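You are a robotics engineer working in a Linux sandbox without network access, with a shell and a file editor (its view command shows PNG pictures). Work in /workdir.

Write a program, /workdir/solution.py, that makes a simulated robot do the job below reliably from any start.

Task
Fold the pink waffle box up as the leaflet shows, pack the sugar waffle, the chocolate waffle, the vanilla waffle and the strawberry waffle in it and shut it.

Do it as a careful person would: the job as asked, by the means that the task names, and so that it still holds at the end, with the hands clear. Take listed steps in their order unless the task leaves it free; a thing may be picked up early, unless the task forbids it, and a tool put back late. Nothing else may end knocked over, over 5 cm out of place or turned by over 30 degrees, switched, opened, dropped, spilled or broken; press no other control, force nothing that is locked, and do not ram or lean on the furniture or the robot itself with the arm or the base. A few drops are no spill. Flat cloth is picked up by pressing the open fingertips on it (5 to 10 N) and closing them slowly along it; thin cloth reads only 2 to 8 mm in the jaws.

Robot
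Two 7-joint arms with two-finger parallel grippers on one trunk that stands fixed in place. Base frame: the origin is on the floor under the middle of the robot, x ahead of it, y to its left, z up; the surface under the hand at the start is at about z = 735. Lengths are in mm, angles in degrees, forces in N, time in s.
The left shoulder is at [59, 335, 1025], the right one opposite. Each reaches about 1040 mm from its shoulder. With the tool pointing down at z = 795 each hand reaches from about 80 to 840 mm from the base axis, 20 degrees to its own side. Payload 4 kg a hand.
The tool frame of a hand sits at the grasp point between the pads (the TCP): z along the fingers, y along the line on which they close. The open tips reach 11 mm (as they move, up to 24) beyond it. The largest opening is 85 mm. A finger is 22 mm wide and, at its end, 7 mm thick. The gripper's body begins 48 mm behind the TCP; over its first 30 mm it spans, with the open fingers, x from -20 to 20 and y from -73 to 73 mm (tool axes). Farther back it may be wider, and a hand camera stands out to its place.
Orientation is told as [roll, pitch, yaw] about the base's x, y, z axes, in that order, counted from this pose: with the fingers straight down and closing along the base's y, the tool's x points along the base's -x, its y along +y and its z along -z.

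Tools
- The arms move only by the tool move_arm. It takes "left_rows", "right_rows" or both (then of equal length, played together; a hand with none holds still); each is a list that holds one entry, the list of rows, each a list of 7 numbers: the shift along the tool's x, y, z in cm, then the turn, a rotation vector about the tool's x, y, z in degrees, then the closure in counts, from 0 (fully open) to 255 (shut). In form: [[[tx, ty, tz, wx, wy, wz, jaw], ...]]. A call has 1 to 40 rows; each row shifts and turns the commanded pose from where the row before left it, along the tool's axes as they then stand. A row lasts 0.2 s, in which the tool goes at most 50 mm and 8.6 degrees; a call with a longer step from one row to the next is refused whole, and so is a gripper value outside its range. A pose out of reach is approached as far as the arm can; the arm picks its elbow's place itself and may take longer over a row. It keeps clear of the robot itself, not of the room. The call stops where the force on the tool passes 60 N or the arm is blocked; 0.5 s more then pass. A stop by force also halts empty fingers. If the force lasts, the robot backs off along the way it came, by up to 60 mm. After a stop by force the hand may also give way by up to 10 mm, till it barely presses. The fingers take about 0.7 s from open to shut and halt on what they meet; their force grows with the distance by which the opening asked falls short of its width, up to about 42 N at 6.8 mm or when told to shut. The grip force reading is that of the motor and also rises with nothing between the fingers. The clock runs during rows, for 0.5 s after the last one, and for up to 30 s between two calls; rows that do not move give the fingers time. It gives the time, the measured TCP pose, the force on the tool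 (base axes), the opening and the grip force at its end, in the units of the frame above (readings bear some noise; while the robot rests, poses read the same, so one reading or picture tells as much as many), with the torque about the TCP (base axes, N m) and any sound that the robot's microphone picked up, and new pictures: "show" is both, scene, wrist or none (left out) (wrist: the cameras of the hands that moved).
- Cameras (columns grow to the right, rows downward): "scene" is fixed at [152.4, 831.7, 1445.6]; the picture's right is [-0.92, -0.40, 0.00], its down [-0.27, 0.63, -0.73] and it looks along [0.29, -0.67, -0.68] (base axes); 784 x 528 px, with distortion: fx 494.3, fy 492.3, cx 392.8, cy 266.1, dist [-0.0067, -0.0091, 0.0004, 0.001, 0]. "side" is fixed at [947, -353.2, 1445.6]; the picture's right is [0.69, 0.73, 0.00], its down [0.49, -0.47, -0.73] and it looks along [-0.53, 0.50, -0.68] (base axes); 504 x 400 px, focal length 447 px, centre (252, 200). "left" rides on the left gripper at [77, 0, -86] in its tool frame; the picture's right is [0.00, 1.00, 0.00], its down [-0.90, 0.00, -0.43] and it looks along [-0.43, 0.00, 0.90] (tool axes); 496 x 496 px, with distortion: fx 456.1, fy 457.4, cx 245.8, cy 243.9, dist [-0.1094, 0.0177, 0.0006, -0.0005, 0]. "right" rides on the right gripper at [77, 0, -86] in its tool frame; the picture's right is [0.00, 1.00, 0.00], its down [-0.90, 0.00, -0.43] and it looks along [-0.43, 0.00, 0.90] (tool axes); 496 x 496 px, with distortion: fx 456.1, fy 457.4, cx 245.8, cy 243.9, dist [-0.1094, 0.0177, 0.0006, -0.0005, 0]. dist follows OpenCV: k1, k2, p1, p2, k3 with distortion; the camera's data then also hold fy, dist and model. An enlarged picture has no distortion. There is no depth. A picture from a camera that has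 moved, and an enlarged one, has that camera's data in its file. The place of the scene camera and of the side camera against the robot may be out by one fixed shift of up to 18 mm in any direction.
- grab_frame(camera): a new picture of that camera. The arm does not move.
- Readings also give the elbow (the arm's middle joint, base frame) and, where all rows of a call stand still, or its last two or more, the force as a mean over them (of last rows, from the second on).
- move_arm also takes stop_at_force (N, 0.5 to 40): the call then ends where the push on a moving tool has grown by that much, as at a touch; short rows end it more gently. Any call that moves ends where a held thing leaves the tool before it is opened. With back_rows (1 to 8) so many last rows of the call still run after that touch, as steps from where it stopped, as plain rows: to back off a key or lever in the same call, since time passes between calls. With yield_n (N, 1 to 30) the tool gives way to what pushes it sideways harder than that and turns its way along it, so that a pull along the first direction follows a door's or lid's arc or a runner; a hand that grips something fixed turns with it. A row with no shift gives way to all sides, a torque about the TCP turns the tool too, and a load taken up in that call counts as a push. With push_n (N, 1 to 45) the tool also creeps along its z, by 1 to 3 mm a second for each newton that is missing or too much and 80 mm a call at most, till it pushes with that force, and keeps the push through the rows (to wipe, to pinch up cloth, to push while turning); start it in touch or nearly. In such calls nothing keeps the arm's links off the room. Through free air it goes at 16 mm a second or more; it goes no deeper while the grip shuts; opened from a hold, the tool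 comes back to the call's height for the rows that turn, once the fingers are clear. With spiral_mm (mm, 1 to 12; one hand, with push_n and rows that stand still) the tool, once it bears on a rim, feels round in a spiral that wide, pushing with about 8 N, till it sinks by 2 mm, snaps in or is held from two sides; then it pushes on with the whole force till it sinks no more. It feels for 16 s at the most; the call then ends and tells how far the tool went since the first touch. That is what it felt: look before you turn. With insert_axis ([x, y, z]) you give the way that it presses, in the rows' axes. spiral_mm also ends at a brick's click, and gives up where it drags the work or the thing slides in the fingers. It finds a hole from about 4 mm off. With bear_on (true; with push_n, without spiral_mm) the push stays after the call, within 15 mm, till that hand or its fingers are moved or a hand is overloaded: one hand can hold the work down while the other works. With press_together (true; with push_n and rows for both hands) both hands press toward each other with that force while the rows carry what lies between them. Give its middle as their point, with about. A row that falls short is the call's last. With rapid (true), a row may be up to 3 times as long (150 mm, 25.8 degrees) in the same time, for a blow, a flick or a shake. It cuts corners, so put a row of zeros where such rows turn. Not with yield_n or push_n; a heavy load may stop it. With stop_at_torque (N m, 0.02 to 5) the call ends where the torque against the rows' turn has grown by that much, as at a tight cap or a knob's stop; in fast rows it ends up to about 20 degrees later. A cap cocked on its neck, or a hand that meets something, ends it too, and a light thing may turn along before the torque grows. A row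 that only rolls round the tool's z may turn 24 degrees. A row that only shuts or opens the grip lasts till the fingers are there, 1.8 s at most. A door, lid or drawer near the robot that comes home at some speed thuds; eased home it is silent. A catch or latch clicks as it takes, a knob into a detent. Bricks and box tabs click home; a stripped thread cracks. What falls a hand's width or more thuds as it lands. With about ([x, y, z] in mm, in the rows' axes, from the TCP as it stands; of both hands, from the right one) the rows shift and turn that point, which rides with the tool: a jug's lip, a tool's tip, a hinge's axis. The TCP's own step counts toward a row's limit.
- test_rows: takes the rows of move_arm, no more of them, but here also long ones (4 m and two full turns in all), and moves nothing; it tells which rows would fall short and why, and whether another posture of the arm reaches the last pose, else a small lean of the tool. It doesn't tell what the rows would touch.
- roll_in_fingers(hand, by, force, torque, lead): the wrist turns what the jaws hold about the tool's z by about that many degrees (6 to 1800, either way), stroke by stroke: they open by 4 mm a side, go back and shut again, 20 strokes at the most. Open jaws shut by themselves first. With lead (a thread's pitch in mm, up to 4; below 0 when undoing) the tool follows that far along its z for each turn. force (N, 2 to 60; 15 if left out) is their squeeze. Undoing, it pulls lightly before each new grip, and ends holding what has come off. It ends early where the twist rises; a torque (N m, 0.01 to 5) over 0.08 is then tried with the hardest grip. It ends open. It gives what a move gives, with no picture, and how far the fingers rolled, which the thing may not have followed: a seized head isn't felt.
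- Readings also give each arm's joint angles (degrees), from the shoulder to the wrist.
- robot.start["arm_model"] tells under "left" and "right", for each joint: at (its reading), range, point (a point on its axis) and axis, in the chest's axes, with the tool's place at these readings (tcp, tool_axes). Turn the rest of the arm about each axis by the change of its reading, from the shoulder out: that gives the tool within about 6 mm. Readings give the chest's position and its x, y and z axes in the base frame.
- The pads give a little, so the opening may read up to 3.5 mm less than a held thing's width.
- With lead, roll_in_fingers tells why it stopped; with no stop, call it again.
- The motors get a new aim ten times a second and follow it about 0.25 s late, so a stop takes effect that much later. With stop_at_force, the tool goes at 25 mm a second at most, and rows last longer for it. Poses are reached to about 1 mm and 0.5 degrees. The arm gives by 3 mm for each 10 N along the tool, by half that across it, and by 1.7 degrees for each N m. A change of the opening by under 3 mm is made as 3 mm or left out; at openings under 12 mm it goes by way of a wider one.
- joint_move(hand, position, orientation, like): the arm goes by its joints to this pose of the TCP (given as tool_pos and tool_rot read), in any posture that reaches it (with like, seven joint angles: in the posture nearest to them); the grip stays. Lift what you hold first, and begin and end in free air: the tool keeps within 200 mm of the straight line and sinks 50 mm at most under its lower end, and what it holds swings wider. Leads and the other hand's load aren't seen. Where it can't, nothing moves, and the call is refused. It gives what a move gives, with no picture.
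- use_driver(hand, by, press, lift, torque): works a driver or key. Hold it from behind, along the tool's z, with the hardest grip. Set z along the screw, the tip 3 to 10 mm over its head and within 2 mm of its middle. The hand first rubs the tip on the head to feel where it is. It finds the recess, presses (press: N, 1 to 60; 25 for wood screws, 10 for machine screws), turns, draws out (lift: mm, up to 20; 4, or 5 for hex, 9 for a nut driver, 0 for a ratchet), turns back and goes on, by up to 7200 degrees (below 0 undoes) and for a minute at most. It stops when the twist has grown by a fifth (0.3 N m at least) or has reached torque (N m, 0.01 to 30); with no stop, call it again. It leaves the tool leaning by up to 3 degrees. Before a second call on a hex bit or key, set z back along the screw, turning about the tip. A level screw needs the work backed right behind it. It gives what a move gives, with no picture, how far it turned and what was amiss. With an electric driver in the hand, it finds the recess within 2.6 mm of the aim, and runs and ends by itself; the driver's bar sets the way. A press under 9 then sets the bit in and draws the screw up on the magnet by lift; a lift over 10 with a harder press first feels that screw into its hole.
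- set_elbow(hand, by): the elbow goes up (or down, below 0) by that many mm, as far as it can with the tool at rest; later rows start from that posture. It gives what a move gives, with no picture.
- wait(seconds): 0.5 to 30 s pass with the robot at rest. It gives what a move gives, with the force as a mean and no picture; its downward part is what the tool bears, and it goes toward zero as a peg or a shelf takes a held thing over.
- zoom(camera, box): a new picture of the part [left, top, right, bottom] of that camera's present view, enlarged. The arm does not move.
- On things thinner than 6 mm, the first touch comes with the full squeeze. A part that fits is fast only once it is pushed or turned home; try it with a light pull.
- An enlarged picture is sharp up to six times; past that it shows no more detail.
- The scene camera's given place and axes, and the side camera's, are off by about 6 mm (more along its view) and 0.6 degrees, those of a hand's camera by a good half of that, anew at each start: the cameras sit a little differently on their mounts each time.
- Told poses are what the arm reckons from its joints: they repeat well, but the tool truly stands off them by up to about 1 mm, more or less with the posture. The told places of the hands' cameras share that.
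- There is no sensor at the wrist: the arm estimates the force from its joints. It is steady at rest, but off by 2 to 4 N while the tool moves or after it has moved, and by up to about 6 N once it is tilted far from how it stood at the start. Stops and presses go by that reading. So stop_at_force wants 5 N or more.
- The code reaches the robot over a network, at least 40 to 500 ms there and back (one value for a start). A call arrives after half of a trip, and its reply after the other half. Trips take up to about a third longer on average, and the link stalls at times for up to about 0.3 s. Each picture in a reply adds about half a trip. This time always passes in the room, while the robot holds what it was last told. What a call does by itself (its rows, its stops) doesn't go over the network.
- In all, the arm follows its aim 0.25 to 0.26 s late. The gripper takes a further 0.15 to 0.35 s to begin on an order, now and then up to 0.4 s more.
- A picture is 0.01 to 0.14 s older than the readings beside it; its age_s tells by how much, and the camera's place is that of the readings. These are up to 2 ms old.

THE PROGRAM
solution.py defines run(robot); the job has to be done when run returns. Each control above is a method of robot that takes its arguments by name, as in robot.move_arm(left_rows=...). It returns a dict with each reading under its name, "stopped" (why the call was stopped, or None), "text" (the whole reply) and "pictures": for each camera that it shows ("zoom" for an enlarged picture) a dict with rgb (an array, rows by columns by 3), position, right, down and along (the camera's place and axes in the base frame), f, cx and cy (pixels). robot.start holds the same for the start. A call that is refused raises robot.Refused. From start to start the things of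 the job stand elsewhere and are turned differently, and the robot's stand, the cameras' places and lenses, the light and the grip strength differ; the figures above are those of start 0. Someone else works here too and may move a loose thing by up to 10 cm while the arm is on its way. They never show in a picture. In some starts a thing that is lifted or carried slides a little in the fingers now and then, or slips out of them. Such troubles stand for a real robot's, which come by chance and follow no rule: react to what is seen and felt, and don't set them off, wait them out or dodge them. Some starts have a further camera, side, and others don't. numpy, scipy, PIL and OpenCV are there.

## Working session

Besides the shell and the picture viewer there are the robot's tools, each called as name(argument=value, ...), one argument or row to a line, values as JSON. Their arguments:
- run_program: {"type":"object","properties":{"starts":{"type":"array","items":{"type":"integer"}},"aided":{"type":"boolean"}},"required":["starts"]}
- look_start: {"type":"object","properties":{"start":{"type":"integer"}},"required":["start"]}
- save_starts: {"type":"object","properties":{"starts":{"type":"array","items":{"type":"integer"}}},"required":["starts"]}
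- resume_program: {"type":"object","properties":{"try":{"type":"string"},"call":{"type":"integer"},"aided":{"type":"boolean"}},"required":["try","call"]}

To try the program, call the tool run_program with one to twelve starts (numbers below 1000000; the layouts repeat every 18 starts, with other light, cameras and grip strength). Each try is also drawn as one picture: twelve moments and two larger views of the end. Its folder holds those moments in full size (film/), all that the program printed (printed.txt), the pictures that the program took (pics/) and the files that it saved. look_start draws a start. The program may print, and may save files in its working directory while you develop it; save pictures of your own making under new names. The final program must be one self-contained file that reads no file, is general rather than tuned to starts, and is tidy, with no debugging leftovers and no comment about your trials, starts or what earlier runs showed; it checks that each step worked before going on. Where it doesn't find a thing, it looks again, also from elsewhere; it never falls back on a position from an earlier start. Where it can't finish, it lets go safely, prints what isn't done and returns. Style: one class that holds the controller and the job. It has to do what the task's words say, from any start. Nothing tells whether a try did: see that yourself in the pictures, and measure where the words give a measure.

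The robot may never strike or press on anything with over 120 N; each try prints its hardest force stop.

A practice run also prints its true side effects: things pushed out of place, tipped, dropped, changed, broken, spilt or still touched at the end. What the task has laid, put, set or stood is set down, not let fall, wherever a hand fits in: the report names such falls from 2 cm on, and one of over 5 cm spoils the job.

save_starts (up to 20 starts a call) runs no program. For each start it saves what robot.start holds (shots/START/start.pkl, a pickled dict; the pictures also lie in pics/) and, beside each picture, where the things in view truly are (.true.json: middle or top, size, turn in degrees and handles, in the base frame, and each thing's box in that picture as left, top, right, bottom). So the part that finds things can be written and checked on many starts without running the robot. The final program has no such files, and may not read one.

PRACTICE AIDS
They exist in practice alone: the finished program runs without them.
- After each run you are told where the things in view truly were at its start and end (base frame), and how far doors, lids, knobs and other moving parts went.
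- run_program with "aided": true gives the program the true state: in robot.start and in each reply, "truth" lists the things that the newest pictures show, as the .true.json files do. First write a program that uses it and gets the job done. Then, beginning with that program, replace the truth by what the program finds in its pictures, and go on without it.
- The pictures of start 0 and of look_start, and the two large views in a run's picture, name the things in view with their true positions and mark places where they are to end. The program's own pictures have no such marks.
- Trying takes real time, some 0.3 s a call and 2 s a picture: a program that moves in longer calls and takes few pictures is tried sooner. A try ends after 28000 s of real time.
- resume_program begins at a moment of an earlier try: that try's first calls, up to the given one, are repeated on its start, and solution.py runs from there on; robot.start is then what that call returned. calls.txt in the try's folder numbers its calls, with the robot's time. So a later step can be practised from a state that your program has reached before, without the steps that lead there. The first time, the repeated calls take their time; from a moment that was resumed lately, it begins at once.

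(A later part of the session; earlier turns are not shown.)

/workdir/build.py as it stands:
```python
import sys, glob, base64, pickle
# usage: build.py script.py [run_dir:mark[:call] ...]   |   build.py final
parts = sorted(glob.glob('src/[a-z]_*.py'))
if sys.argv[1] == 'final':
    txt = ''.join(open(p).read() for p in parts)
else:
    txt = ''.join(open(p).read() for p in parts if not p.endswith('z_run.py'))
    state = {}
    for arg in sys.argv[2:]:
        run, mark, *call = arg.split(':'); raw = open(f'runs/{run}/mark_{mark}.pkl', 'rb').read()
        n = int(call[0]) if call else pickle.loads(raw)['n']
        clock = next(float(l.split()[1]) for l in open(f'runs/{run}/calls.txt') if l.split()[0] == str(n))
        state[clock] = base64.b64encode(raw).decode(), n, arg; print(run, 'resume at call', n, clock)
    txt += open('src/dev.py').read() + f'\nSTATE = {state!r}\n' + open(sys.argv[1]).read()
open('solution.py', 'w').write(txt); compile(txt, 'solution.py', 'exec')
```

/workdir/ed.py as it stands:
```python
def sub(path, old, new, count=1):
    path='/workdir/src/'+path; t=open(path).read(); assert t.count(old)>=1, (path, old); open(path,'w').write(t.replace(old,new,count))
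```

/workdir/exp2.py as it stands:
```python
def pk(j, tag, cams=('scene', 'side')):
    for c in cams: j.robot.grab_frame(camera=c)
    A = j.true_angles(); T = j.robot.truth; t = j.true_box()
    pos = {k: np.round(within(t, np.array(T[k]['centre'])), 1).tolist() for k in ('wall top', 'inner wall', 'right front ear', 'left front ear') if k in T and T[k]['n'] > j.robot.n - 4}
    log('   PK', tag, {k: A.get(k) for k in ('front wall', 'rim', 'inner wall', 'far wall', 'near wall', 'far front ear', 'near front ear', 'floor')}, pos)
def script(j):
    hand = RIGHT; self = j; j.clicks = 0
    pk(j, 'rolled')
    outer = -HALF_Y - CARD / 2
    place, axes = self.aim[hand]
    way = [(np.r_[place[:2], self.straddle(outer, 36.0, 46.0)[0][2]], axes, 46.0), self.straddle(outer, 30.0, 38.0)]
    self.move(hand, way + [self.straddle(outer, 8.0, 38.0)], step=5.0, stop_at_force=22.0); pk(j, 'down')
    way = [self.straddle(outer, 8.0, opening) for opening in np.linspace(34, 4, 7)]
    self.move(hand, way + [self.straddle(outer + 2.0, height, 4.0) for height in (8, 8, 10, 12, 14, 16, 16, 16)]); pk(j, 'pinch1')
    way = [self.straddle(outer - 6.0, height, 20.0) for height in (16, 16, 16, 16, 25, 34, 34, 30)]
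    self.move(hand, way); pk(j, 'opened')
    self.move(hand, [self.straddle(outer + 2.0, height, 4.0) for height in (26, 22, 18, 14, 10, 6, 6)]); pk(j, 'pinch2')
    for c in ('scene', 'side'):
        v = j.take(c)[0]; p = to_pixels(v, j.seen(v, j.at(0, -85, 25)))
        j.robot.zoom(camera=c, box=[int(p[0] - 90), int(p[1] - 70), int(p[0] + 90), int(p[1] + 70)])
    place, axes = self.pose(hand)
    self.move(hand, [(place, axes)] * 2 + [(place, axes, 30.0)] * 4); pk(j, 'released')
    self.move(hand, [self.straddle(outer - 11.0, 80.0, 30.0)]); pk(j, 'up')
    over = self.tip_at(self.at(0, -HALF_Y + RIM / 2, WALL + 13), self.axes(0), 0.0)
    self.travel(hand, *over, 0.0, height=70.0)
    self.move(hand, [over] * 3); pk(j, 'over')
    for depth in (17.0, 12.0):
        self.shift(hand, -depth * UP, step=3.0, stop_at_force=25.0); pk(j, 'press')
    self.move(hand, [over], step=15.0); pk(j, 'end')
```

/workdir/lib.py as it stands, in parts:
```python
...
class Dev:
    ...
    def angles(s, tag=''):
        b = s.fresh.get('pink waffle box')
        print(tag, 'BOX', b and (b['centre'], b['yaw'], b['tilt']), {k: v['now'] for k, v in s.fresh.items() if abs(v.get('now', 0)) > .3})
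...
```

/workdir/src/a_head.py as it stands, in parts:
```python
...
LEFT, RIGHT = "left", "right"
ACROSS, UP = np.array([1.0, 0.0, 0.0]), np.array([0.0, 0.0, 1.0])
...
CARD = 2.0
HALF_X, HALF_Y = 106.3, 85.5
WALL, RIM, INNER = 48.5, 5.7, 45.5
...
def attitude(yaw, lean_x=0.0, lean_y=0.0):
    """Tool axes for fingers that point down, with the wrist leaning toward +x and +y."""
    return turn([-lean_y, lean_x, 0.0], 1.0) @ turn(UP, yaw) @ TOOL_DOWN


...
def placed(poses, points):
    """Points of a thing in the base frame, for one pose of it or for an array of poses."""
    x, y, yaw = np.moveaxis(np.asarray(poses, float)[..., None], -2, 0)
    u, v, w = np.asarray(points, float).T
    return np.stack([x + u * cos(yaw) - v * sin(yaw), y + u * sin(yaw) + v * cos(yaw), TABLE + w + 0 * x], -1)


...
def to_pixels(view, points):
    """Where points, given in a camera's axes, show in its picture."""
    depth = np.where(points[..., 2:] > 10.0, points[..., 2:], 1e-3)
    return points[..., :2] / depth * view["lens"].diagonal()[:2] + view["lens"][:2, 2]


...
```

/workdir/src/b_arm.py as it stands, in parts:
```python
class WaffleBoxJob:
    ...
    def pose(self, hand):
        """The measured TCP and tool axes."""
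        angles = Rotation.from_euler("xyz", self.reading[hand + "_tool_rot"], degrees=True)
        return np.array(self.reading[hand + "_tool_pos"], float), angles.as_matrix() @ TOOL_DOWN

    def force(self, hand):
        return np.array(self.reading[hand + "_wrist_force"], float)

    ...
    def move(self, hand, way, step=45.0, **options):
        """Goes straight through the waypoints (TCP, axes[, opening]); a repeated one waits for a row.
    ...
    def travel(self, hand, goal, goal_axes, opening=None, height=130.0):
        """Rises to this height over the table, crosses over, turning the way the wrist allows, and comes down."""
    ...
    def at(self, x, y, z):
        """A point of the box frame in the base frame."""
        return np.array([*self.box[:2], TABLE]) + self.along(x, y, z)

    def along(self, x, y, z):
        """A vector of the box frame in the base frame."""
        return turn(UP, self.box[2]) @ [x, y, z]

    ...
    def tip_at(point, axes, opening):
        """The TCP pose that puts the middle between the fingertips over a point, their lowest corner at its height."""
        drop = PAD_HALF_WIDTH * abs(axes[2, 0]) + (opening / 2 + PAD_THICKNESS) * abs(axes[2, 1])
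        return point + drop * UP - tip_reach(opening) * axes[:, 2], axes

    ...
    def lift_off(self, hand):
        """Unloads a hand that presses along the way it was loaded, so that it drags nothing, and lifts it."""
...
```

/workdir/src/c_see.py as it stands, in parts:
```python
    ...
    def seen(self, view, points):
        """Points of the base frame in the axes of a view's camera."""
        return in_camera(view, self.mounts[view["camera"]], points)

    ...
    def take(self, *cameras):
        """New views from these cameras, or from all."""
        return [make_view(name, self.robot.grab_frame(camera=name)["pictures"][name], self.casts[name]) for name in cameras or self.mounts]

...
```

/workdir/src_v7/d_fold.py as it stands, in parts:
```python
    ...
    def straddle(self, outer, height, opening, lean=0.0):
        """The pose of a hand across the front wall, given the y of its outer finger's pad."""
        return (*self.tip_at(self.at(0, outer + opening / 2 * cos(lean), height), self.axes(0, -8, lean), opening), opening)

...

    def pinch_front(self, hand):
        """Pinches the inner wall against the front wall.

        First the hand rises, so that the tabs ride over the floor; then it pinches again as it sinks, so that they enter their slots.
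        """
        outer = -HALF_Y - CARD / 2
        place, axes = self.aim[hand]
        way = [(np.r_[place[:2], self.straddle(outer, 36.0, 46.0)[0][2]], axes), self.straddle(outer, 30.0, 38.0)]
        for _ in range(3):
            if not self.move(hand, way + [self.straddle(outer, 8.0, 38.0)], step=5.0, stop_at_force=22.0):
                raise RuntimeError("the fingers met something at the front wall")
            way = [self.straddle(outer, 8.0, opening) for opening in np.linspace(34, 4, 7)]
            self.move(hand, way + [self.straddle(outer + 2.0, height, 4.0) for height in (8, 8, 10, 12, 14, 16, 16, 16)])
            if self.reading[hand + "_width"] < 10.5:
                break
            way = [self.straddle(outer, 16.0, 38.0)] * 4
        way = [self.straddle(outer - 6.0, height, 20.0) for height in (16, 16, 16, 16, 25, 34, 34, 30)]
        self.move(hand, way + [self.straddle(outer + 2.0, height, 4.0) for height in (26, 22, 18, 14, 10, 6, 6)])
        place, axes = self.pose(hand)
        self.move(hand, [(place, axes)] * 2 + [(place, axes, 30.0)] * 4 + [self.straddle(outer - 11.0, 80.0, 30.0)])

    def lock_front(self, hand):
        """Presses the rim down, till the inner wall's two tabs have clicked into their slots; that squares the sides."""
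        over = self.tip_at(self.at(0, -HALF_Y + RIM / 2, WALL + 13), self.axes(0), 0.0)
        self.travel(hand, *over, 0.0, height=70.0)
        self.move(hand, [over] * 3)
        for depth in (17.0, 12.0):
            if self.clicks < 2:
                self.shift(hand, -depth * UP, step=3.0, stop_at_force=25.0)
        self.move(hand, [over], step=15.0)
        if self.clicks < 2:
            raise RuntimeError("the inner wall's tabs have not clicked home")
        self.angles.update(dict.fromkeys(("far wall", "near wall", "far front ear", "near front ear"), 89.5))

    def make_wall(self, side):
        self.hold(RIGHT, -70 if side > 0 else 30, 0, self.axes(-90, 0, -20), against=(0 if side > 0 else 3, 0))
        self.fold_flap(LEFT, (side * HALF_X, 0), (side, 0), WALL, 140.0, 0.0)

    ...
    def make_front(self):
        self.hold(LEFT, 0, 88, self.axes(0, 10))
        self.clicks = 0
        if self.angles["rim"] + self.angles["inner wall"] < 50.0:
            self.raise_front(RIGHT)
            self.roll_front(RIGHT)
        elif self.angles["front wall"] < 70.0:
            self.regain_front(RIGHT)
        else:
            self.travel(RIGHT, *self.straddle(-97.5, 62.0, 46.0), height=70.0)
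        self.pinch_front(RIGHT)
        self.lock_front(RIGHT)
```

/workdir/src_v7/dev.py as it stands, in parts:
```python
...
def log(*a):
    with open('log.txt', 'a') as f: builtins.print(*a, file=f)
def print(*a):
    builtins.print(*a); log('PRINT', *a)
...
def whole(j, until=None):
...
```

View /tmp/b.png

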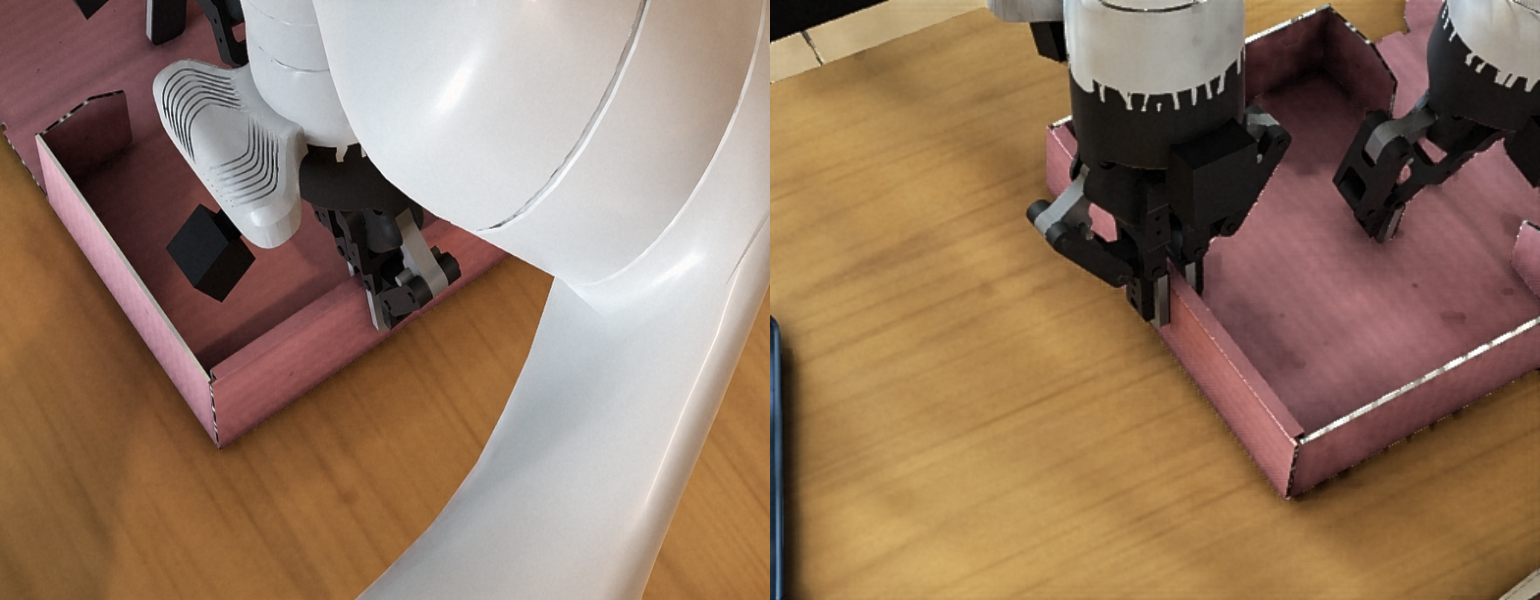

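```bash
cd /workdir && python3 - <<'E'
t=open('exp2.py').read()
a=t.index("    pk(j, 'rolled')"); b=t.index("    way = [self.straddle(outer, 8.0, opening)")
t=t[:a]+'''    outer = -HALF_Y - CARD / 2; j.box = np.array([475.0, 221.6, 3.1]); j.aim[hand] = j.straddle(outer, 8.0, 38.0)[:2]; pk(j, 'down')
'''+t[b:]
a=t.index("    for c in ('scene', 'side'):\n        v = j.take"); b=t.index("    place, axes = self.pose(hand)")
t=t[:a]+t[b:]
open('exp3.py','w').write(t)
E
python3 build.py exp3.py 080_start4010:front_ears:165
```

```text
080_start4010 resume at call 165 296.0
```

resume_program(
  try="080_start4010",
  call=165,
  aided=true,
)

```text
start 4010: the program ran to its end; ended at 324 s after 30 calls; force stops 0; side effects: waffle box is still touched; waffle box inner is still touched; waffle box back is still touched; waffle box lid is still touched; picture: runs/082_start4010/film.png
truly, at the start (base frame, mm): pink waffle box middle [423.0, 200.0, 736.0], turned -26.0 degrees; sugar waffle middle [478.0, -133.0, 749.0], turned 70.0 degrees; pink waffle box inside top [424.0, 202.0, 737.0], turned -26.0 degrees; chocolate waffle middle [408.0, -105.0, 749.0], turned 65.0 degrees; vanilla waffle middle [435.0, -239.0, 749.0], turned 67.0 degrees; strawberry waffle middle [365.0, -210.0, 749.0], turned 71.0 degrees; waffle tray middle [422.0, -172.0, 741.0], turned -22.0 degrees; pink waffle box right side middle [541.0, 144.0, 736.0], turned to 0.0 degrees (shut 90.0, open 0.0); pink waffle box right back ear middle [588.0, 243.0, 736.0], turned to 0.0 degrees (shut 90.0, open 0.0); pink waffle box right front ear middle [493.0, 43.0, 736.0], turned to -0.0 degrees (shut 90.0, open 0.0); pink waffle box back wall middle [471.0, 300.0,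 736.0], turned to -0.0 degrees (shut 90.0, open 0.0); pink waffle box front wall middle [376.0, 101.0, 736.0], turned to -0.0 degrees (shut 90.0, open 0.0); waffle box leaflet middle [783.0, 145.0, 868.0], turned -79.0 degrees; pink waffle box wall top middle [364.0, 77.0, 736.0], turned to -0.0 degrees (shut 90.0, open 0.0); pink waffle box inner wall middle [353.0, 53.0, 736.0], turned to -0.0 degrees (shut 90.0, open 0.0); pink waffle box right lid wing middle [627.0, 345.0, 736.0], turned to 0.0 degrees (shut 90.0, open 0.0)
truly, at the end (base frame, mm): pink waffle box middle [476.0, 221.0, 736.0], turned 3.0 degrees; sugar waffle middle [478.0, -133.0, 749.0], turned 70.0 degrees; pink waffle box inside top [476.0, 223.0, 737.0], turned 3.0 degrees; chocolate waffle middle [408.0, -105.0, 749.0], turned 65.0 degrees; vanilla waffle middle [435.0, -239.0, 749.0], turned 67.0 degrees; strawberry waffle middle [365.0, -210.0, 749.0], turned 71.0 degrees; pink waffle box back wall middle [470.0, 331.0, 736.0], turned to -0.0 degrees (shut 90.0, open 0.0); pink waffle box inner wall middle [481.0, 127.0, 788.0], turned to 68.3 degrees (shut 90.0, open 0.0); pink waffle box wall top middle [482.0, 105.0, 776.0], turned to 40.3 degrees (shut 90.0, open 0.0); pink waffle box front wall middle [481.0, 120.0, 755.0], turned to 50.1 degrees (shut 90.0, open 0.0); pink waffle box right back ear middle [555.0, 310.0, 764.0], turned to 86.1 degrees (shut 90.0, open 0.0); pink waffle box left back ear middle [388.0, 302.0, 764.0], turned to 85.5 degrees (shut 90.0, open 0.0); pink waffle box left front ear middle [400.0, 133.0, 764.0], turned to 86.7 degrees (shut 90.0, open 0.0); pink waffle box right front ear middle [561.0, 141.0, 764.0], turned to 85.3 degrees (shut 90.0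, open 0.0); pink waffle box lid middle [464.0, 436.0, 736.0], turned to 0.1 degrees (shut 90.0, open 0.0); pink waffle box right side middle [585.0, 227.0, 760.0], turned to 81.8 degrees (shut 90.0, open 0.0)
truly, parts that move: pink waffle box right side turns from 90 (shut) to 0 (open) degrees: 0 at the start, 0 to 90.3 on the way, 81.8 at the end; pink waffle box right back ear turns from 90 (shut) to 0 (open) degrees: 0 at the start, 0 to 86.1 on the way, 86.1 at the end; pink waffle box right front ear turns from 90 (shut) to 0 (open) degrees: -0 at the start, -0 to 97.2 on the way, 85.3 at the end; pink waffle box back wall turns from 90 (shut) to 0 (open) degrees: -0 at the start, -0 to 1.2 on the way, -0 at the end; pink waffle box front wall turns from 90 (shut) to 0 (open) degrees: -0 at the start, -0 to 91 on the way, 50.1 at the end; pink waffle box wall top turns from 90 (shut) to 0 (open) degrees: -0 at the start, -0 to 73.3 on the way, 40.3 at the end; pink waffle box inner wall turns from 90 (shut) to 0 (open) degrees: -0 at the start, -0 to 114 on the way, 68.3 at the end; pink waffle box right lid wing turns from 90 (shut) to 0 (open) degrees: 0 at the start, 0 to 0 on the way, 0 at the end
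```

```bash
cd /workdir; sed "s/ q \[.*\] gap/ gap/; s/'//g; s/front ear/fe/g" runs/082_start4010/log.txt | cut -c1-260
```

```text
   PK down {front wall: 89.5, rim: 73.2, inner wall: 65.1, far wall: 87.8, near wall: 87.8, far fe: 91.6, near fe: 91.6, floor: 0.0} {wall top: [-0.5, -83.5, 51.0], inner wall: [-0.5, -64.5, 34.0], right fe: [77.7, -81.7, 26.0], left fe: [-77.6, -82.3, 26.0]}
#168 300s r tip [  0.5 -83.3  12.8] lag [-0.5  0.6  4.7] att [ 0 -8  1] F [ 3.6  1.3 -7.5] w8.1 g14.0 gap173 
   PK pinch1 {front wall: 89.9, rim: 70.2, inner wall: 109.9, far wall: 88.5, near wall: 88.5, far fe: 89.6, near fe: 91.6, floor: 1.3} {wall top: [-0.0, -81.5, 54.0], inner wall: [0.1, -79.5, 31.0], right fe: [78.0, -82.6, 30.0]}
#171 305s r tip [  0.7 -81.8  33.6] lag [-0.7 -0.8 -2.1] att [ 0 -8  0] F [-1.2  1.6  3.6] w20.4 g1.4 gap173 
   PK opened {front wall: 88.0, rim: 58.6, inner wall: 95.2, far wall: 88.3, near wall: 88.4, far fe: 89.4, near fe: None, floor: 0.0} {wall top: [-0.2, -84.5, 51.0], inner wall: [0.5, -71.5, 32.0], right fe: [78.0, -82.6, 26.0]}
#174 308s r tip [  2.2 -83.4  25. ] lag [ -1.9   0.8 -17.5] att [ 0 -9  0] F [-6.4 -7.6 28.8] w8.1 g21.3 gap173 
   PK pinch2 {front wall: 90.5, rim: 66.1, inner wall: 113.8, far wall: 88.4, near wall: 88.4, far fe: 90.0, near fe: None, floor: 0.0} {wall top: [-0.1, -82.5, 51.0], inner wall: [0.0, -80.5, 28.0], right fe: [78.0, -82.6, 26.0]}
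#177 311s r tip [  2.  -83.5  26.1] lag [ 0.   0.  -0.2] att [ 0 -8  0] F [0.2 0.7 2.8] w30.0 g0.4 gap172 
   PK released {front wall: 88.2, rim: 59.8, inner wall: 95.6, far wall: 88.3, near wall: 88.3, far fe: 89.5, near fe: None, floor: 0.0} {wall top: [-0.2, -84.5, 51.0], inner wall: [0.5, -71.5, 31.0], right fe: [78.0, -82.6, 26.0]}
#180 313s r tip [  0.1 -81.7  80.8] lag [-0.1 -0.8  0.7] att [ 0 -8  0] F [-1.1  0.7 -0.3] w30.0 g0.1 gap174 
   PK up {front wall: 51.6, rim: 40.0, inner wall: 66.1, far wall: 81.8, near wall: 82.6, far fe: 85.3, near fe: 86.7, floor: 0.0} {wall top: [0.2, -115.6, 42.0], inner wall: [0.3, -93.5, 54.0], right fe: [80.9, -84.7, 29.0], left fe: [-80.3, -84.3, 29.0]}
#183 316s r tip [ -0.2 -81.9  60.5] lag [ 0.1 -0.8  1. ] att [0 0 0] F [-0.6 -1.6  1.4] w0.0 g23.0 gap170 
#184 317s r tip [ -0.1 -81.9  60.7] lag [ 0.1 -0.8  0.8] att [0 0 0] F [-0.5 -1.7  1.1] w0.0 g23.5 gap171 
   PK over {front wall: 51.6, rim: 40.2, inner wall: 67.6, far wall: 81.8, near wall: None, far fe: 85.3, near fe: 86.7, floor: 0.0} {wall top: [0.2, -115.5, 42.0], inner wall: [0.4, -93.5, 53.0], right fe: [80.9, -84.7, 29.0], left fe: [-80.3, -84.2, 29.0]}
#187 320s r tip [  0.9 -80.7  50.7] lag [-0.8 -2.  -6.2] att [0 0 0] F [-1.3 -1.2 10.2] w0.0 g23.5 gap169 
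   PK press {front wall: 50.0, rim: 43.4, inner wall: 77.8, far wall: 90.3, near wall: None, far fe: 88.5, near fe: 89.0, floor: 0.0} {wall top: [0.1, -116.5, 41.0], inner wall: [0.4, -92.5, 48.0], right fe: [77.0, -83.5, 25.0], left fe: [-77.2, -83.4, 25.0]}
#190 322s r tip [  0.8 -80.2  50.3] lag [ -0.8  -2.4 -17.8] att [0 0 0] F [-6.8 -6.2 27.7] w0.0 g19.1 gap168 
   PK press {front wall: 51.0, rim: 43.4, inner wall: 77.9, far wall: 90.2, near wall: None, far fe: 96.9, near fe: 97.4, floor: 0.0} {wall top: [0.2, -115.5, 42.0], inner wall: [0.4, -92.5, 48.0], right fe: [77.2, -79.5, 25.0], left fe: [-77.0, -79.4, 25.0]}
#193 324s r tip [  0.8 -82.   61.2] lag [-0.8 -0.7  0.3] att [0 0 0] F [-0.2 -0.3 -1.1] w0.0 g23.6 gap171 
   PK end {front wall: 50.1, rim: 40.3, inner wall: 68.3, far wall: 81.8, near wall: None, far fe: 85.3, near fe: 86.7, floor: 0.0} {wall top: [0.1, -116.5, 41.0], inner wall: [0.3, -94.5, 53.0], right fe: [80.9, -84.7, 29.0], left fe: [-80.3, -84.2, 29.0]}
```

```bash
cd /workdir && python3 - <<'E'
t=open('exp3.py').read()
a=t.index("    way = [self.straddle(outer - 6.0, height, 20.0)")
t=t[:a]+'''    for op in (8.0, 7.3):
        self.move(hand, [self.straddle(outer - 6.0, height, 20.0) for height in (16, 16, 16, 16, 25, 36, 36)]); pk(j, 'opened')
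        self.move(hand, [self.straddle(outer, 36.0, op)] * 6); pk(j, f'closed {op}')
        for z in (26, 16, 6, -2):
            self.move(hand, [self.straddle(outer, z, op)], step=3.0); pk(j, f'z {z}')
            if j.force(hand)[2] > 42: break
        place, axes = self.pose(hand)
        self.move(hand, [(place, axes)] * 2)
'''
t=t.replace("log('   PK', tag, {k: A.get(k) for k in ('front wall', 'rim', 'inner wall', 'far wall', 'near wall', 'far front ear', 'near front ear', 'floor')}, pos)","log('   PK', tag, [A.get(k) for k in ('front wall', 'rim', 'inner wall', 'far wall', 'near wall', 'far front ear', 'floor')])")
open('exp4.py','w').write(t)
E
python3 build.py exp4.py 080_start4010:front_ears:165
```

```text
080_start4010 resume at call 165 296.0
```

resume_program(
  try="080_start4010",
  call=165,
  aided=true,
)

```text
start 4010: the program ran to its end; ended at 338 s after 45 calls; force stops 0; side effects: waffle box is still touched; waffle box front is still touched; waffle box inner is still touched; waffle box back is still touched; waffle box lid is still touched; picture: runs/083_start4010/film.png
truly, at the start (base frame, mm): pink waffle box middle [423.0, 200.0, 736.0], turned -26.0 degrees; sugar waffle middle [478.0, -133.0, 749.0], turned 70.0 degrees; pink waffle box inside top [424.0, 202.0, 737.0], turned -26.0 degrees; chocolate waffle middle [408.0, -105.0, 749.0], turned 65.0 degrees; vanilla waffle middle [435.0, -239.0, 749.0], turned 67.0 degrees; strawberry waffle middle [365.0, -210.0, 749.0], turned 71.0 degrees; waffle tray middle [422.0, -172.0, 741.0], turned -22.0 degrees; pink waffle box right side middle [541.0, 144.0, 736.0], turned to 0.0 degrees (shut 90.0, open 0.0); pink waffle box right back ear middle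 [588.0, 243.0, 736.0], turned to 0.0 degrees (shut 90.0, open 0.0); pink waffle box right front ear middle [493.0, 43.0, 736.0], turned to -0.0 degrees (shut 90.0, open 0.0); pink waffle box back wall middle [471.0, 300.0, 736.0], turned to -0.0 degrees (shut 90.0, open 0.0); pink waffle box front wall middle [376.0, 101.0, 736.0], turned to -0.0 degrees (shut 90.0, open 0.0); waffle box leaflet middle [783.0, 145.0, 868.0], turned -79.0 degrees; pink waffle box wall top middle [364.0, 77.0, 736.0], turned to -0.0 degrees (shut 90.0, open 0.0); pink waffle box inner wall middle [353.0, 53.0, 736.0], turned to -0.0 degrees (shut 90.0, open 0.0); pink waffle box right lid wing middle [627.0, 345.0, 736.0], turned to 0.0 degrees (shut 90.0, open 0.0)
truly, at the end (base frame, mm): pink waffle box middle [476.0, 221.0, 736.0], turned 3.0 degrees; sugar waffle middle [478.0, -133.0, 749.0], turned 70.0 degrees; pink waffle box inside top [476.0, 223.0, 737.0], turned 3.0 degrees; chocolate waffle middle [408.0, -105.0, 749.0], turned 65.0 degrees; vanilla waffle middle [435.0, -239.0, 749.0], turned 67.0 degrees; strawberry waffle middle [365.0, -210.0, 749.0], turned 71.0 degrees; pink waffle box inner wall middle [480.0, 141.0, 764.0], turned to 117.9 degrees (shut 90.0, open 0.0); pink waffle box front wall middle [480.0, 136.0, 761.0], turned to 90.3 degrees (shut 90.0, open 0.0); pink waffle box wall top middle [480.0, 139.0, 786.0], turned to 61.9 degrees (shut 90.0, open 0.0); pink waffle box back wall middle [470.0, 331.0, 736.0], turned to -0.0 degrees (shut 90.0, open 0.0); pink waffle box right back ear middle [552.0, 310.0, 761.0], turned to 86.1 degrees (shut 90.0, open 0.0); pink waffle box left back ear middle [391.0, 302.0, 761.0], turned to 85.5 degrees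 (shut 90.0, open 0.0); pink waffle box lid middle [464.0, 437.0, 736.0], turned to 0.2 degrees (shut 90.0, open 0.0); pink waffle box left side middle [369.0, 216.0, 761.0], turned to 88.2 degrees (shut 90.0, open 0.0); pink waffle box right side middle [583.0, 227.0, 761.0], turned to 88.2 degrees (shut 90.0, open 0.0); pink waffle box right lid wing middle [585.0, 446.0, 736.0], turned to 0.0 degrees (shut 90.0, open 0.0)
truly, parts that move: pink waffle box right side turns from 90 (shut) to 0 (open) degrees: 0 at the start, 0 to 88.5 on the way, 88.2 at the end; pink waffle box right back ear turns from 90 (shut) to 0 (open) degrees: 0 at the start, 0 to 86.1 on the way, 86.1 at the end; pink waffle box right front ear turns from 90 (shut) to 0 (open) degrees: -0 at the start, -0 to 97.2 on the way, 89.8 at the end; pink waffle box back wall turns from 90 (shut) to 0 (open) degrees: -0 at the start, -0 to 1.4 on the way, -0 at the end; pink waffle box front wall turns from 90 (shut) to 0 (open) degrees: -0 at the start, -0 to 91 on the way, 90.3 at the end; pink waffle box wall top turns from 90 (shut) to 0 (open) degrees: -0 at the start, -0 to 73.3 on the way, 61.9 at the end; pink waffle box inner wall turns from 90 (shut) to 0 (open) degrees: -0 at the start, -0 to 121.3 on the way, 117.9 at the end; pink waffle box right lid wing turns from 90 (shut) to 0 (open) degrees: 0 at the start, 0 to 0 on the way, 0 at the end
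```

```bash
cd /workdir; sed "s/ q \[.*\] gap/ gap/; s/'//g; s/front ear/fe/g" runs/083_start4010/log.txt | cut -c1-200
```

```text
   PK down [89.5, 73.2, 65.1, 87.8, 87.8, 91.6, 0.0]
#168 300s r tip [  0.4 -83.2  12.9] lag [-0.4  0.4  4.6] att [ 0 -8  1] F [ 3.2  1.1 -7.7] w8.1 g24.1 gap172 
   PK pinch1 [89.9, 69.8, 110.3, 88.5, 88.5, 89.6, 1.3]
#171 305s r tip [ -0.6 -81.4  37.7] lag [ 0.5 -1.1 -0.2] att [ 0 -8  0] F [-0.9  2.9 -0.1] w20.4 g2.0 gap173 
   PK opened [87.2, 55.6, 90.3, 88.2, 88.3, 89.4, 0.0]
#174 308s r tip [ -0.5 -82.8  37.8] lag [ 0.5  0.2 -0.3] att [ 0 -8  0] F [-1.5 -1.4  0.6] w9.3 g4.9 gap173 
   PK closed 8.0 [90.1, 57.8, 114.4, 88.1, 88.1, 89.7, 0.0]
#177 310s r tip [  1.2 -82.7  33.2] lag [-1.2  0.1 -5.6] att [ 0 -8  0] F [-1.4 -3.7  8.2] w9.3 g5.2 gap173 
   PK z 26 [90.5, 62.6, 112.9, 88.2, 88.2, 90.2, 0.0]
#180 313s r tip [  2.7 -83.   21.2] lag [-2.6  0.4 -3.6] att [ 0 -8  0] F [ 0.2 -0.7  0.6] w8.4 g2.9 gap173 STOP stopped in row 4 (right hand): the held thing left the tool; the commanded pose is now 
#181 314s r tip [  2.3 -83.2  20.8] lag [-2.2  0.8 -3.2] att [ 0 -8  0] F [ 1.6 -1.5  4.3] w8.4 g2.7 gap174 
   PK z 16 [90.0, 65.3, 113.2, 88.3, 88.3, 89.6, 0.0]
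#184 316s r tip [  1.  -83.   10.6] lag [-1.   0.4 -3. ] att [ 0 -8  0] F [-0.3 -4.1  6. ] w8.4 g3.3 gap173 
   PK z 6 [90.0, 65.2, 113.7, 88.3, 88.3, 89.6, 0.0]
#187 318s r tip [  1.  -83.3   4. ] lag [-0.9  0.8 -4.4] att [ 0 -8  0] F [ 0.2 -2.7  8.1] w8.4 g2.9 gap173 
   PK z -2 [90.1, 65.2, 114.0, 88.3, 88.3, 89.7, 0.0]
#190 320s r tip [  1.  -83.4   4.1] lag [-0.1  0.1 -0.1] att [ 0 -8  0] F [1.6 0.  2. ] w8.4 g2.7 gap174 
#191 322s r tip [ -0.3 -81.5  39.3] lag [ 0.3 -0.9 -1.8] att [ 0 -8  0] F [-0.   2.8 -0.8] w20.4 g1.5 gap173 
   PK opened [86.9, 52.5, 90.6, 88.1, 88.1, 89.3, 0.0]
#194 325s r tip [ -0.2 -83.3  37.9] lag [ 0.2  0.5 -0.3] att [ 0 -8  0] F [2.  1.2 1.8] w8.1 g9.1 gap175 
   PK closed 7.3 [90.4, 56.0, 121.3, 87.9, 87.9, 89.9, 0.0]
#197 327s r tip [  0.4 -83.5  35.1] lag [-0.4  0.6 -7.5] att [ 0 -8  0] F [-1.4 -3.2 13.1] w7.5 g9.2 gap174 
   PK z 26 [90.5, 58.8, 120.7, 88.0, 88.0, 90.0, 0.0]
#200 330s r tip [  1.7 -83.5  25.6] lag [-1.6  0.7 -8. ] att [ 0 -8  0] F [-2.5 -4.8 13.9] w7.5 g9.1 gap174 
   PK z 16 [90.5, 59.7, 119.9, 88.1, 88.1, 90.0, 0.0]
#203 332s r tip [ -0.9 -81.6   7.3] lag [ 0.9 -1.4  0.3] att [ 0 -8  0] F [-0.5  0.6  1. ] w12.0 g0.5 gap172 STOP stopped in row 4 (right hand): the held thing left the tool; the commanded pose is now
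#204 333s r tip [ -0.9 -83.6   7.1] lag [0.9 0.6 0.5] att [ 0 -8  0] F [-1.7 -1.   0.5] w8.1 g5.0 gap173 
   PK z 6 [90.3, 61.5, 118.2, 88.2, 88.2, 89.9, 0.0]
#207 336s r tip [  0.5 -83.5   4.1] lag [-0.4  0.5 -4.5] att [ 0 -8  0] F [-3.2 -4.5  8. ] w7.5 g20.8 gap173 
   PK z -2 [90.3, 61.9, 117.8, 88.2, 88.2, 89.8, 0.0]
#210 338s r tip [  0.4 -83.5   4.1] lag [0.  0.1 0. ] att [ 0 -8  0] F [0.2 0.1 0.9] w7.5 g20.6 gap173 
```

```bash
cd /workdir && rm -rf src_v8 && cp -r src src_v8 && grep -h "STEP front wall" runs/0{56,60,79,80}_*/log.txt | sed 's/.*box \[//; s/\].*//' | python3 -c "
import sys,numpy as np,solution as S
r=[]
for l in sys.stdin:
    p=np.array(l.split(),float); ax=S.attitude(90,18); w=np.array([85,-83,50])-333*ax[:,2]
    r.append((round(np.linalg.norm(S.placed(p,[w])[0]-[59,335,1025])),p.round().tolist()))
print(sorted(r)[-6:],sorted(r)[:2])" && python3 - <<'E'
t=open('src/d_fold.py').read()
a=t.index('    def pinch_front'); b=t.index('    def make_wall')
t=t[:a]+'''    def pinch_front(self, hand):
        """Pinches the inner wall against the front wall, rising so that its tabs ride over the floor, and then holds it loosely."""
        outer = -HALF_Y - CARD / 2
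        place, axes = self.aim[hand]
        way = [(np.r_[place[:2], self.straddle(outer, 36.0, 46.0)[0][2]], axes), self.straddle(outer, 30.0, 38.0)]
        for _ in range(3):
            if not self.move(hand, way + [self.straddle(outer, 8.0, 38.0)], step=5.0, stop_at_force=22.0):
                raise RuntimeError("the fingers met something at the front wall")
            way = [self.straddle(outer, 8.0, opening) for opening in np.linspace(34, 4, 7)]
            self.move(hand, way + [self.straddle(outer + 2.0, height, 4.0) for height in (8, 8, 10, 12, 14, 16, 16, 16)])
            if self.reading[hand + "_width"] < 10.5:
                break
            way = [self.straddle(outer, 16.0, 38.0)] * 4
        self.move(hand, [self.straddle(outer + 2.0, 9.0, 4.0)] * 2 + [self.straddle(outer, 9.0, 8.3)] * 4)

    def lock_front(self):
        """Presses the rim down beside the pinch, till the inner wall's two tabs have clicked into their slots; that squares the sides."""
        self.lift_off(LEFT)
        axes = self.axes(90, 18)
        aside, over = (self.tip_at(self.at(85, y, WALL + 13), axes, 0.0) for y in (60, RIM / 2 - HALF_Y))
        self.travel(LEFT, *aside, 0.0, height=70.0)
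        self.move(LEFT, [over] * 2, step=25.0)
        for depth in (28.0, 8.0):
            self.shift(LEFT, -depth * UP, step=3.0, stop_at_force=28.0)
            if self.clicks >= 2:
                break
        self.move(LEFT, [over, aside], step=20.0)
        self.move(RIGHT, [(*self.aim[RIGHT], 30.0)] * 4 + [self.straddle(-97.5, 80.0, 30.0)])
        if self.clicks < 2:
            raise RuntimeError("the inner wall's tabs have not clicked home")
        self.angles.update(dict.fromkeys(("far wall", "near wall", "far front ear", "near front ear"), 89.5))

'''+t[b:]
t=t.replace("self.lock_front(RIGHT)","self.lock_front()")
open('src/d_fold.py','w').write(t)
t=open('exp4.py').read()
t=t[:t.index('def script')]+'''def script(j):
    outer = -HALF_Y - CARD / 2; j.box = np.array([475.0, 221.6, 3.1]); j.aim[RIGHT] = j.straddle(outer, 8.0, 38.0)[:2]; j.clicks = 0
    j.aim[LEFT] = (j.aim[LEFT][0] + j.along(-6.8, 2.2, 3.2), j.axes(0, 10)); j.relief[LEFT] = j.along(6.8, -1, 20)
    mv = j.move
    def move(*a, **k):
        r = mv(*a, **k); pk(j, '', ('side',)); return r
    j.move = move; self = j; hand = RIGHT
    way = [self.straddle(outer, 8.0, opening) for opening in np.linspace(34, 4, 7)]
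    self.move(hand, way + [self.straddle(outer + 2.0, height, 4.0) for height in (8, 8, 10, 12, 14, 16, 16, 16)])
    self.move(hand, [self.straddle(outer + 2.0, 9.0, 4.0)] * 2 + [self.straddle(outer, 9.0, 8.3)] * 4)
    sh = j.shift
    def shift(*a, **k):
        r = sh(*a, **k)
        for c in ('scene', 'side'):
            v = j.take(c)[0]; p = to_pixels(v, j.seen(v, j.at(40, -85, 100)))
            j.robot.zoom(camera=c, box=[int(p[0] - 130), int(p[1] - 100), int(p[0] + 130), int(p[1] + 100)])
        return r
    j.shift = shift
    j.lock_front()
'''
open('exp5.py','w').write(t)
E
python3 build.py exp5.py 080_start4010:front_ears:165
```

```text
[(648, [470.0, 181.0, -3.0]), (649, [483.0, 214.0, -0.0]), (650, [458.0, 149.0, -3.0]), (650, [495.0, 246.0, -4.0]), (663, [464.0, 123.0, 9.0]), (664, [465.0, 125.0, 9.0])] [(596, [448.0, 285.0, -0.0]), (603, [440.0, 236.0, 0.0])]
080_start4010 resume at call 165 296.0
```

resume_program(
  try="080_start4010",
  call=165,
  aided=true,
)

```text
start 4010: the program ran to its end; ended at 321 s after 20 calls; force stops 0; side effects: none; picture: runs/084_start4010/film.png
truly, at the start (base frame, mm): pink waffle box middle [423.0, 200.0, 736.0], turned -26.0 degrees; sugar waffle middle [478.0, -133.0, 749.0], turned 70.0 degrees; pink waffle box inside top [424.0, 202.0, 737.0], turned -26.0 degrees; chocolate waffle middle [408.0, -105.0, 749.0], turned 65.0 degrees; vanilla waffle middle [435.0, -239.0, 749.0], turned 67.0 degrees; strawberry waffle middle [365.0, -210.0, 749.0], turned 71.0 degrees; waffle tray middle [422.0, -172.0, 741.0], turned -22.0 degrees; pink waffle box right side middle [541.0, 144.0, 736.0], turned to 0.0 degrees (shut 90.0, open 0.0); pink waffle box right back ear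 middle [588.0, 243.0, 736.0], turned to 0.0 degrees (shut 90.0, open 0.0); pink waffle box right front ear middle [493.0, 43.0, 736.0], turned to -0.0 degrees (shut 90.0, open 0.0); pink waffle box back wall middle [471.0, 300.0, 736.0], turned to -0.0 degrees (shut 90.0, open 0.0); pink waffle box front wall middle [376.0, 101.0, 736.0], turned to -0.0 degrees (shut 90.0, open 0.0); waffle box leaflet middle [783.0, 145.0, 868.0], turned -79.0 degrees; pink waffle box wall top middle [364.0, 77.0, 736.0], turned to -0.0 degrees (shut 90.0, open 0.0); pink waffle box inner wall middle [353.0, 53.0, 736.0], turned to -0.0 degrees (shut 90.0, open 0.0); pink waffle box right lid wing middle [627.0, 345.0, 736.0], turned to 0.0 degrees (shut 90.0, open 0.0)
truly, at the end (base frame, mm): pink waffle box middle [477.0, 222.0, 736.0], turned 3.0 degrees; sugar waffle middle [478.0, -133.0, 749.0], turned 70.0 degrees; pink waffle box inside top [477.0, 224.0, 738.0], turned 3.0 degrees; chocolate waffle middle [408.0, -105.0, 749.0], turned 65.0 degrees; vanilla waffle middle [435.0, -239.0, 749.0], turned 67.0 degrees; strawberry waffle middle [365.0, -210.0, 749.0], turned 71.0 degrees; pink waffle box wall top middle [482.0, 139.0, 785.0], turned to 83.1 degrees (shut 90.0, open 0.0); pink waffle box right back ear middle [553.0, 311.0, 761.0], turned to 86.1 degrees (shut 90.0, open 0.0); pink waffle box inner wall middle [482.0, 143.0, 762.0], turned to 96.0 degrees (shut 90.0, open 0.0); pink waffle box front wall middle [482.0, 137.0, 761.0], turned to 89.5 degrees (shut 90.0, open 0.0); pink waffle box right side middle [584.0, 228.0, 761.0], turned to 89.0 degrees (shut 90.0, open 0.0); pink waffle box back wall middle [471.0, 332.0, 736.0], turned to -0.0 degrees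 (shut 90.0, open 0.0); pink waffle box left side middle [371.0, 217.0, 761.0], turned to 89.0 degrees (shut 90.0, open 0.0); pink waffle box left back ear middle [393.0, 303.0, 761.0], turned to 85.5 degrees (shut 90.0, open 0.0); pink waffle box right lid wing middle [587.0, 447.0, 736.0], turned to 0.0 degrees (shut 90.0, open 0.0); pink waffle box lid middle [466.0, 437.0, 736.0], turned to 0.0 degrees (shut 90.0, open 0.0)
truly, parts that move: pink waffle box right side turns from 90 (shut) to 0 (open) degrees: 0 at the start, 0 to 89 on the way, 89 at the end; pink waffle box right back ear turns from 90 (shut) to 0 (open) degrees: 0 at the start, 0 to 86.1 on the way, 86.1 at the end; pink waffle box right front ear turns from 90 (shut) to 0 (open) degrees: -0 at the start, -0 to 97.2 on the way, 89.6 at the end; pink waffle box back wall turns from 90 (shut) to 0 (open) degrees: -0 at the start, -0 to 1.3 on the way, -0 at the end; pink waffle box front wall turns from 90 (shut) to 0 (open) degrees: -0 at the start, -0 to 91 on the way, 89.5 at the end; pink waffle box wall top turns from 90 (shut) to 0 (open) degrees: -0 at the start, -0 to 84.6 on the way, 83.1 at the end; pink waffle box inner wall turns from 90 (shut) to 0 (open) degrees: -0 at the start, -0 to 113.1 on the way, 96 at the end; pink waffle box right lid wing turns from 90 (shut) to 0 (open) degrees: 0 at the start, 0 to 0 on the way, 0 at the end
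```

```bash
cd /workdir; sed "s/'//g; s/front ear/fe/g" runs/084_start4010/log.txt | cut -c1-220; python3 - <<'E'
import cv2,numpy as np,glob
a=[cv2.imread(f) for f in sorted(glob.glob('/workdir/runs/084_start4010/pics/*zoom.png'))[-2:]]
cv2.imwrite('/tmp/b.png',np.hstack([cv2.resize(i,(700,540)) for i in a]))
E
```

```text
#166 300s r tip [  0.5 -83.3  12.9] lag [-0.5  0.6  4.6] att [ 0 -8  1] F [ 3.   1.3 -7.4] w8.1 g13.4 q [ 34  61 -37  70  46  59 104] gap173 
   PK  [89.9, 69.8, 110.3, None, 88.5, 89.6, 1.3]
#168 302s r tip [ -0.8 -83.4  10.9] lag [ 0.8  0.8 -0.3] att [ 0 -8  1] F [-2.5 -1.5  0.7] w8.1 g5.1 q [ 34  62 -37  70  47  58 103] gap173 
   PK  [90.0, 66.9, 113.1, None, 88.4, 89.6, 0.0]
#170 304s l tip [-0.1 87.6 32.7] lag [ 0.2  0.5 19.2] att [ 0 10  0] F [-0.  -0.5  1.1] w85.2 g0.0 q [-19  47 -33 101  28  51 149] gap173 
   PK  [90.0, 66.9, 113.1, None, 88.4, 89.6, 0.0]
#172 308s l tip [85.4 59.8 62.9] lag [-0.5  0.2  0.6] att [90 18  0] F [-0.7 -0.8  1.2] w0.0 g23.6 q [ -2  54 -11  68   6  77  78] gap203 
   PK  [90.0, 66.8, 113.1, 88.4, 88.4, 89.6, 0.0]
#174 311s l tip [ 85.2 -83.1  63. ] lag [-0.3  0.5  0.5] att [90 18  0] F [ 0.1 -1.1  1.4] w0.0 g23.2 q [ 12  58 -11  59   2  81  67] gap146 
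   PK  [90.0, 66.8, 113.1, 88.4, 88.4, 89.6, 0.0]
#176 314s l tip [ 85.6 -82.5  52.5] lag [ -0.7  -0.1 -17. ] att [90 18  0] F [-0.4 -1.2  4.8] w0.0 g23.7 q [ 12  59 -11  59   3  80  67] gap145 touch
     HEARD click, click
   PK  [89.5, 84.6, 95.9, 89.0, 89.0, 89.6, 0.0]
#182 318s l tip [85.6 60.  62.2] lag [-0.5 -0.1  1.2] att [90 18  0] F [-2.4 -0.8  0.3] w0.0 g23.7 q [ -2  53 -11  69   6  76  79] gap203 
   PK  [89.5, 84.6, 95.9, 89.0, 89.0, 89.6, 0.0]
#184 321s r tip [  1.  -82.7  81.4] lag [-1.   0.1  0.2] att [ 0 -8  0] F [-0.6  0.5 -1. ] w30.3 g0.0 q [ 34  56 -39  67  43  65 107] gap201 
   PK  [89.5, 83.1, 96.0, 89.0, 89.0, 89.6, 0.0]
```

View /tmp/b.png

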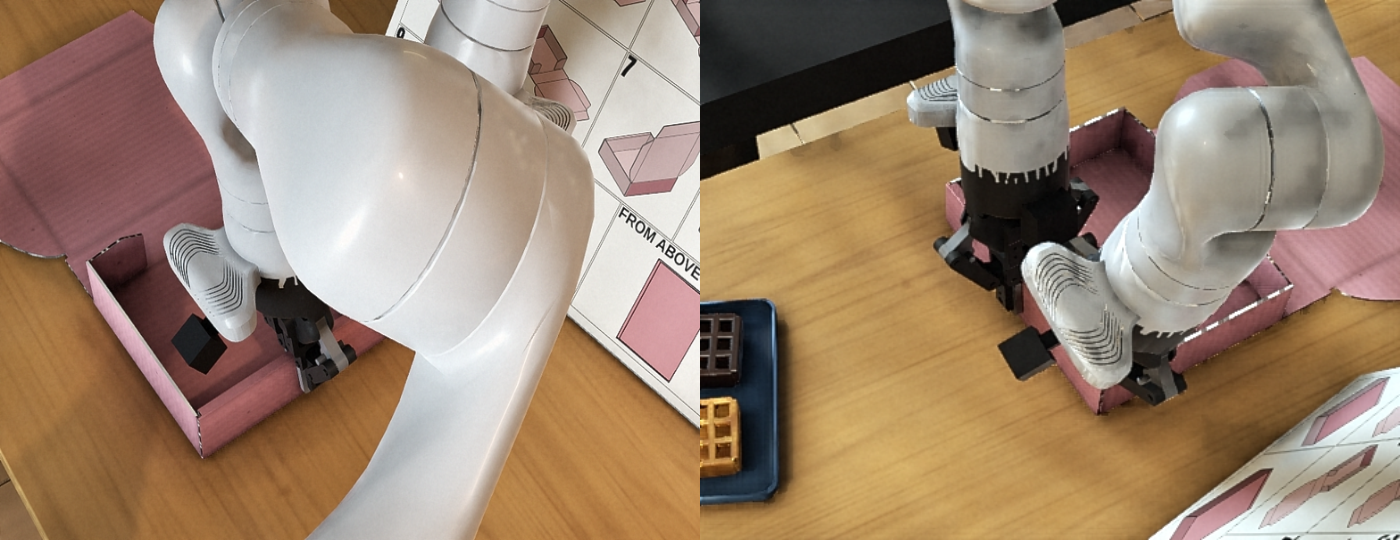

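```bash
cd /workdir && python3 - <<'E'
from ed import sub
sub('d_fold.py','''        for depth in (28.0, 8.0):
            self.shift(LEFT, -depth * UP, step=3.0, stop_at_force=28.0)
            if self.clicks >= 2:
                break
''','''        for force in (15.0, 25.0, 38.0):
            if self.clicks < 2:
                self.move(LEFT, [(over[0] - 36.0 * UP, axes)], step=3.0, stop_at_force=force)
''')
sub('d_fold.py','''        if self.clicks < 2:
            raise RuntimeError("the inner wall's tabs have not clicked home")
''','')
open('exp6.py','w').write("def script(j): whole(j, 'front wall')\n")
E
python3 build.py exp6.py
```

```text
(no output)
```

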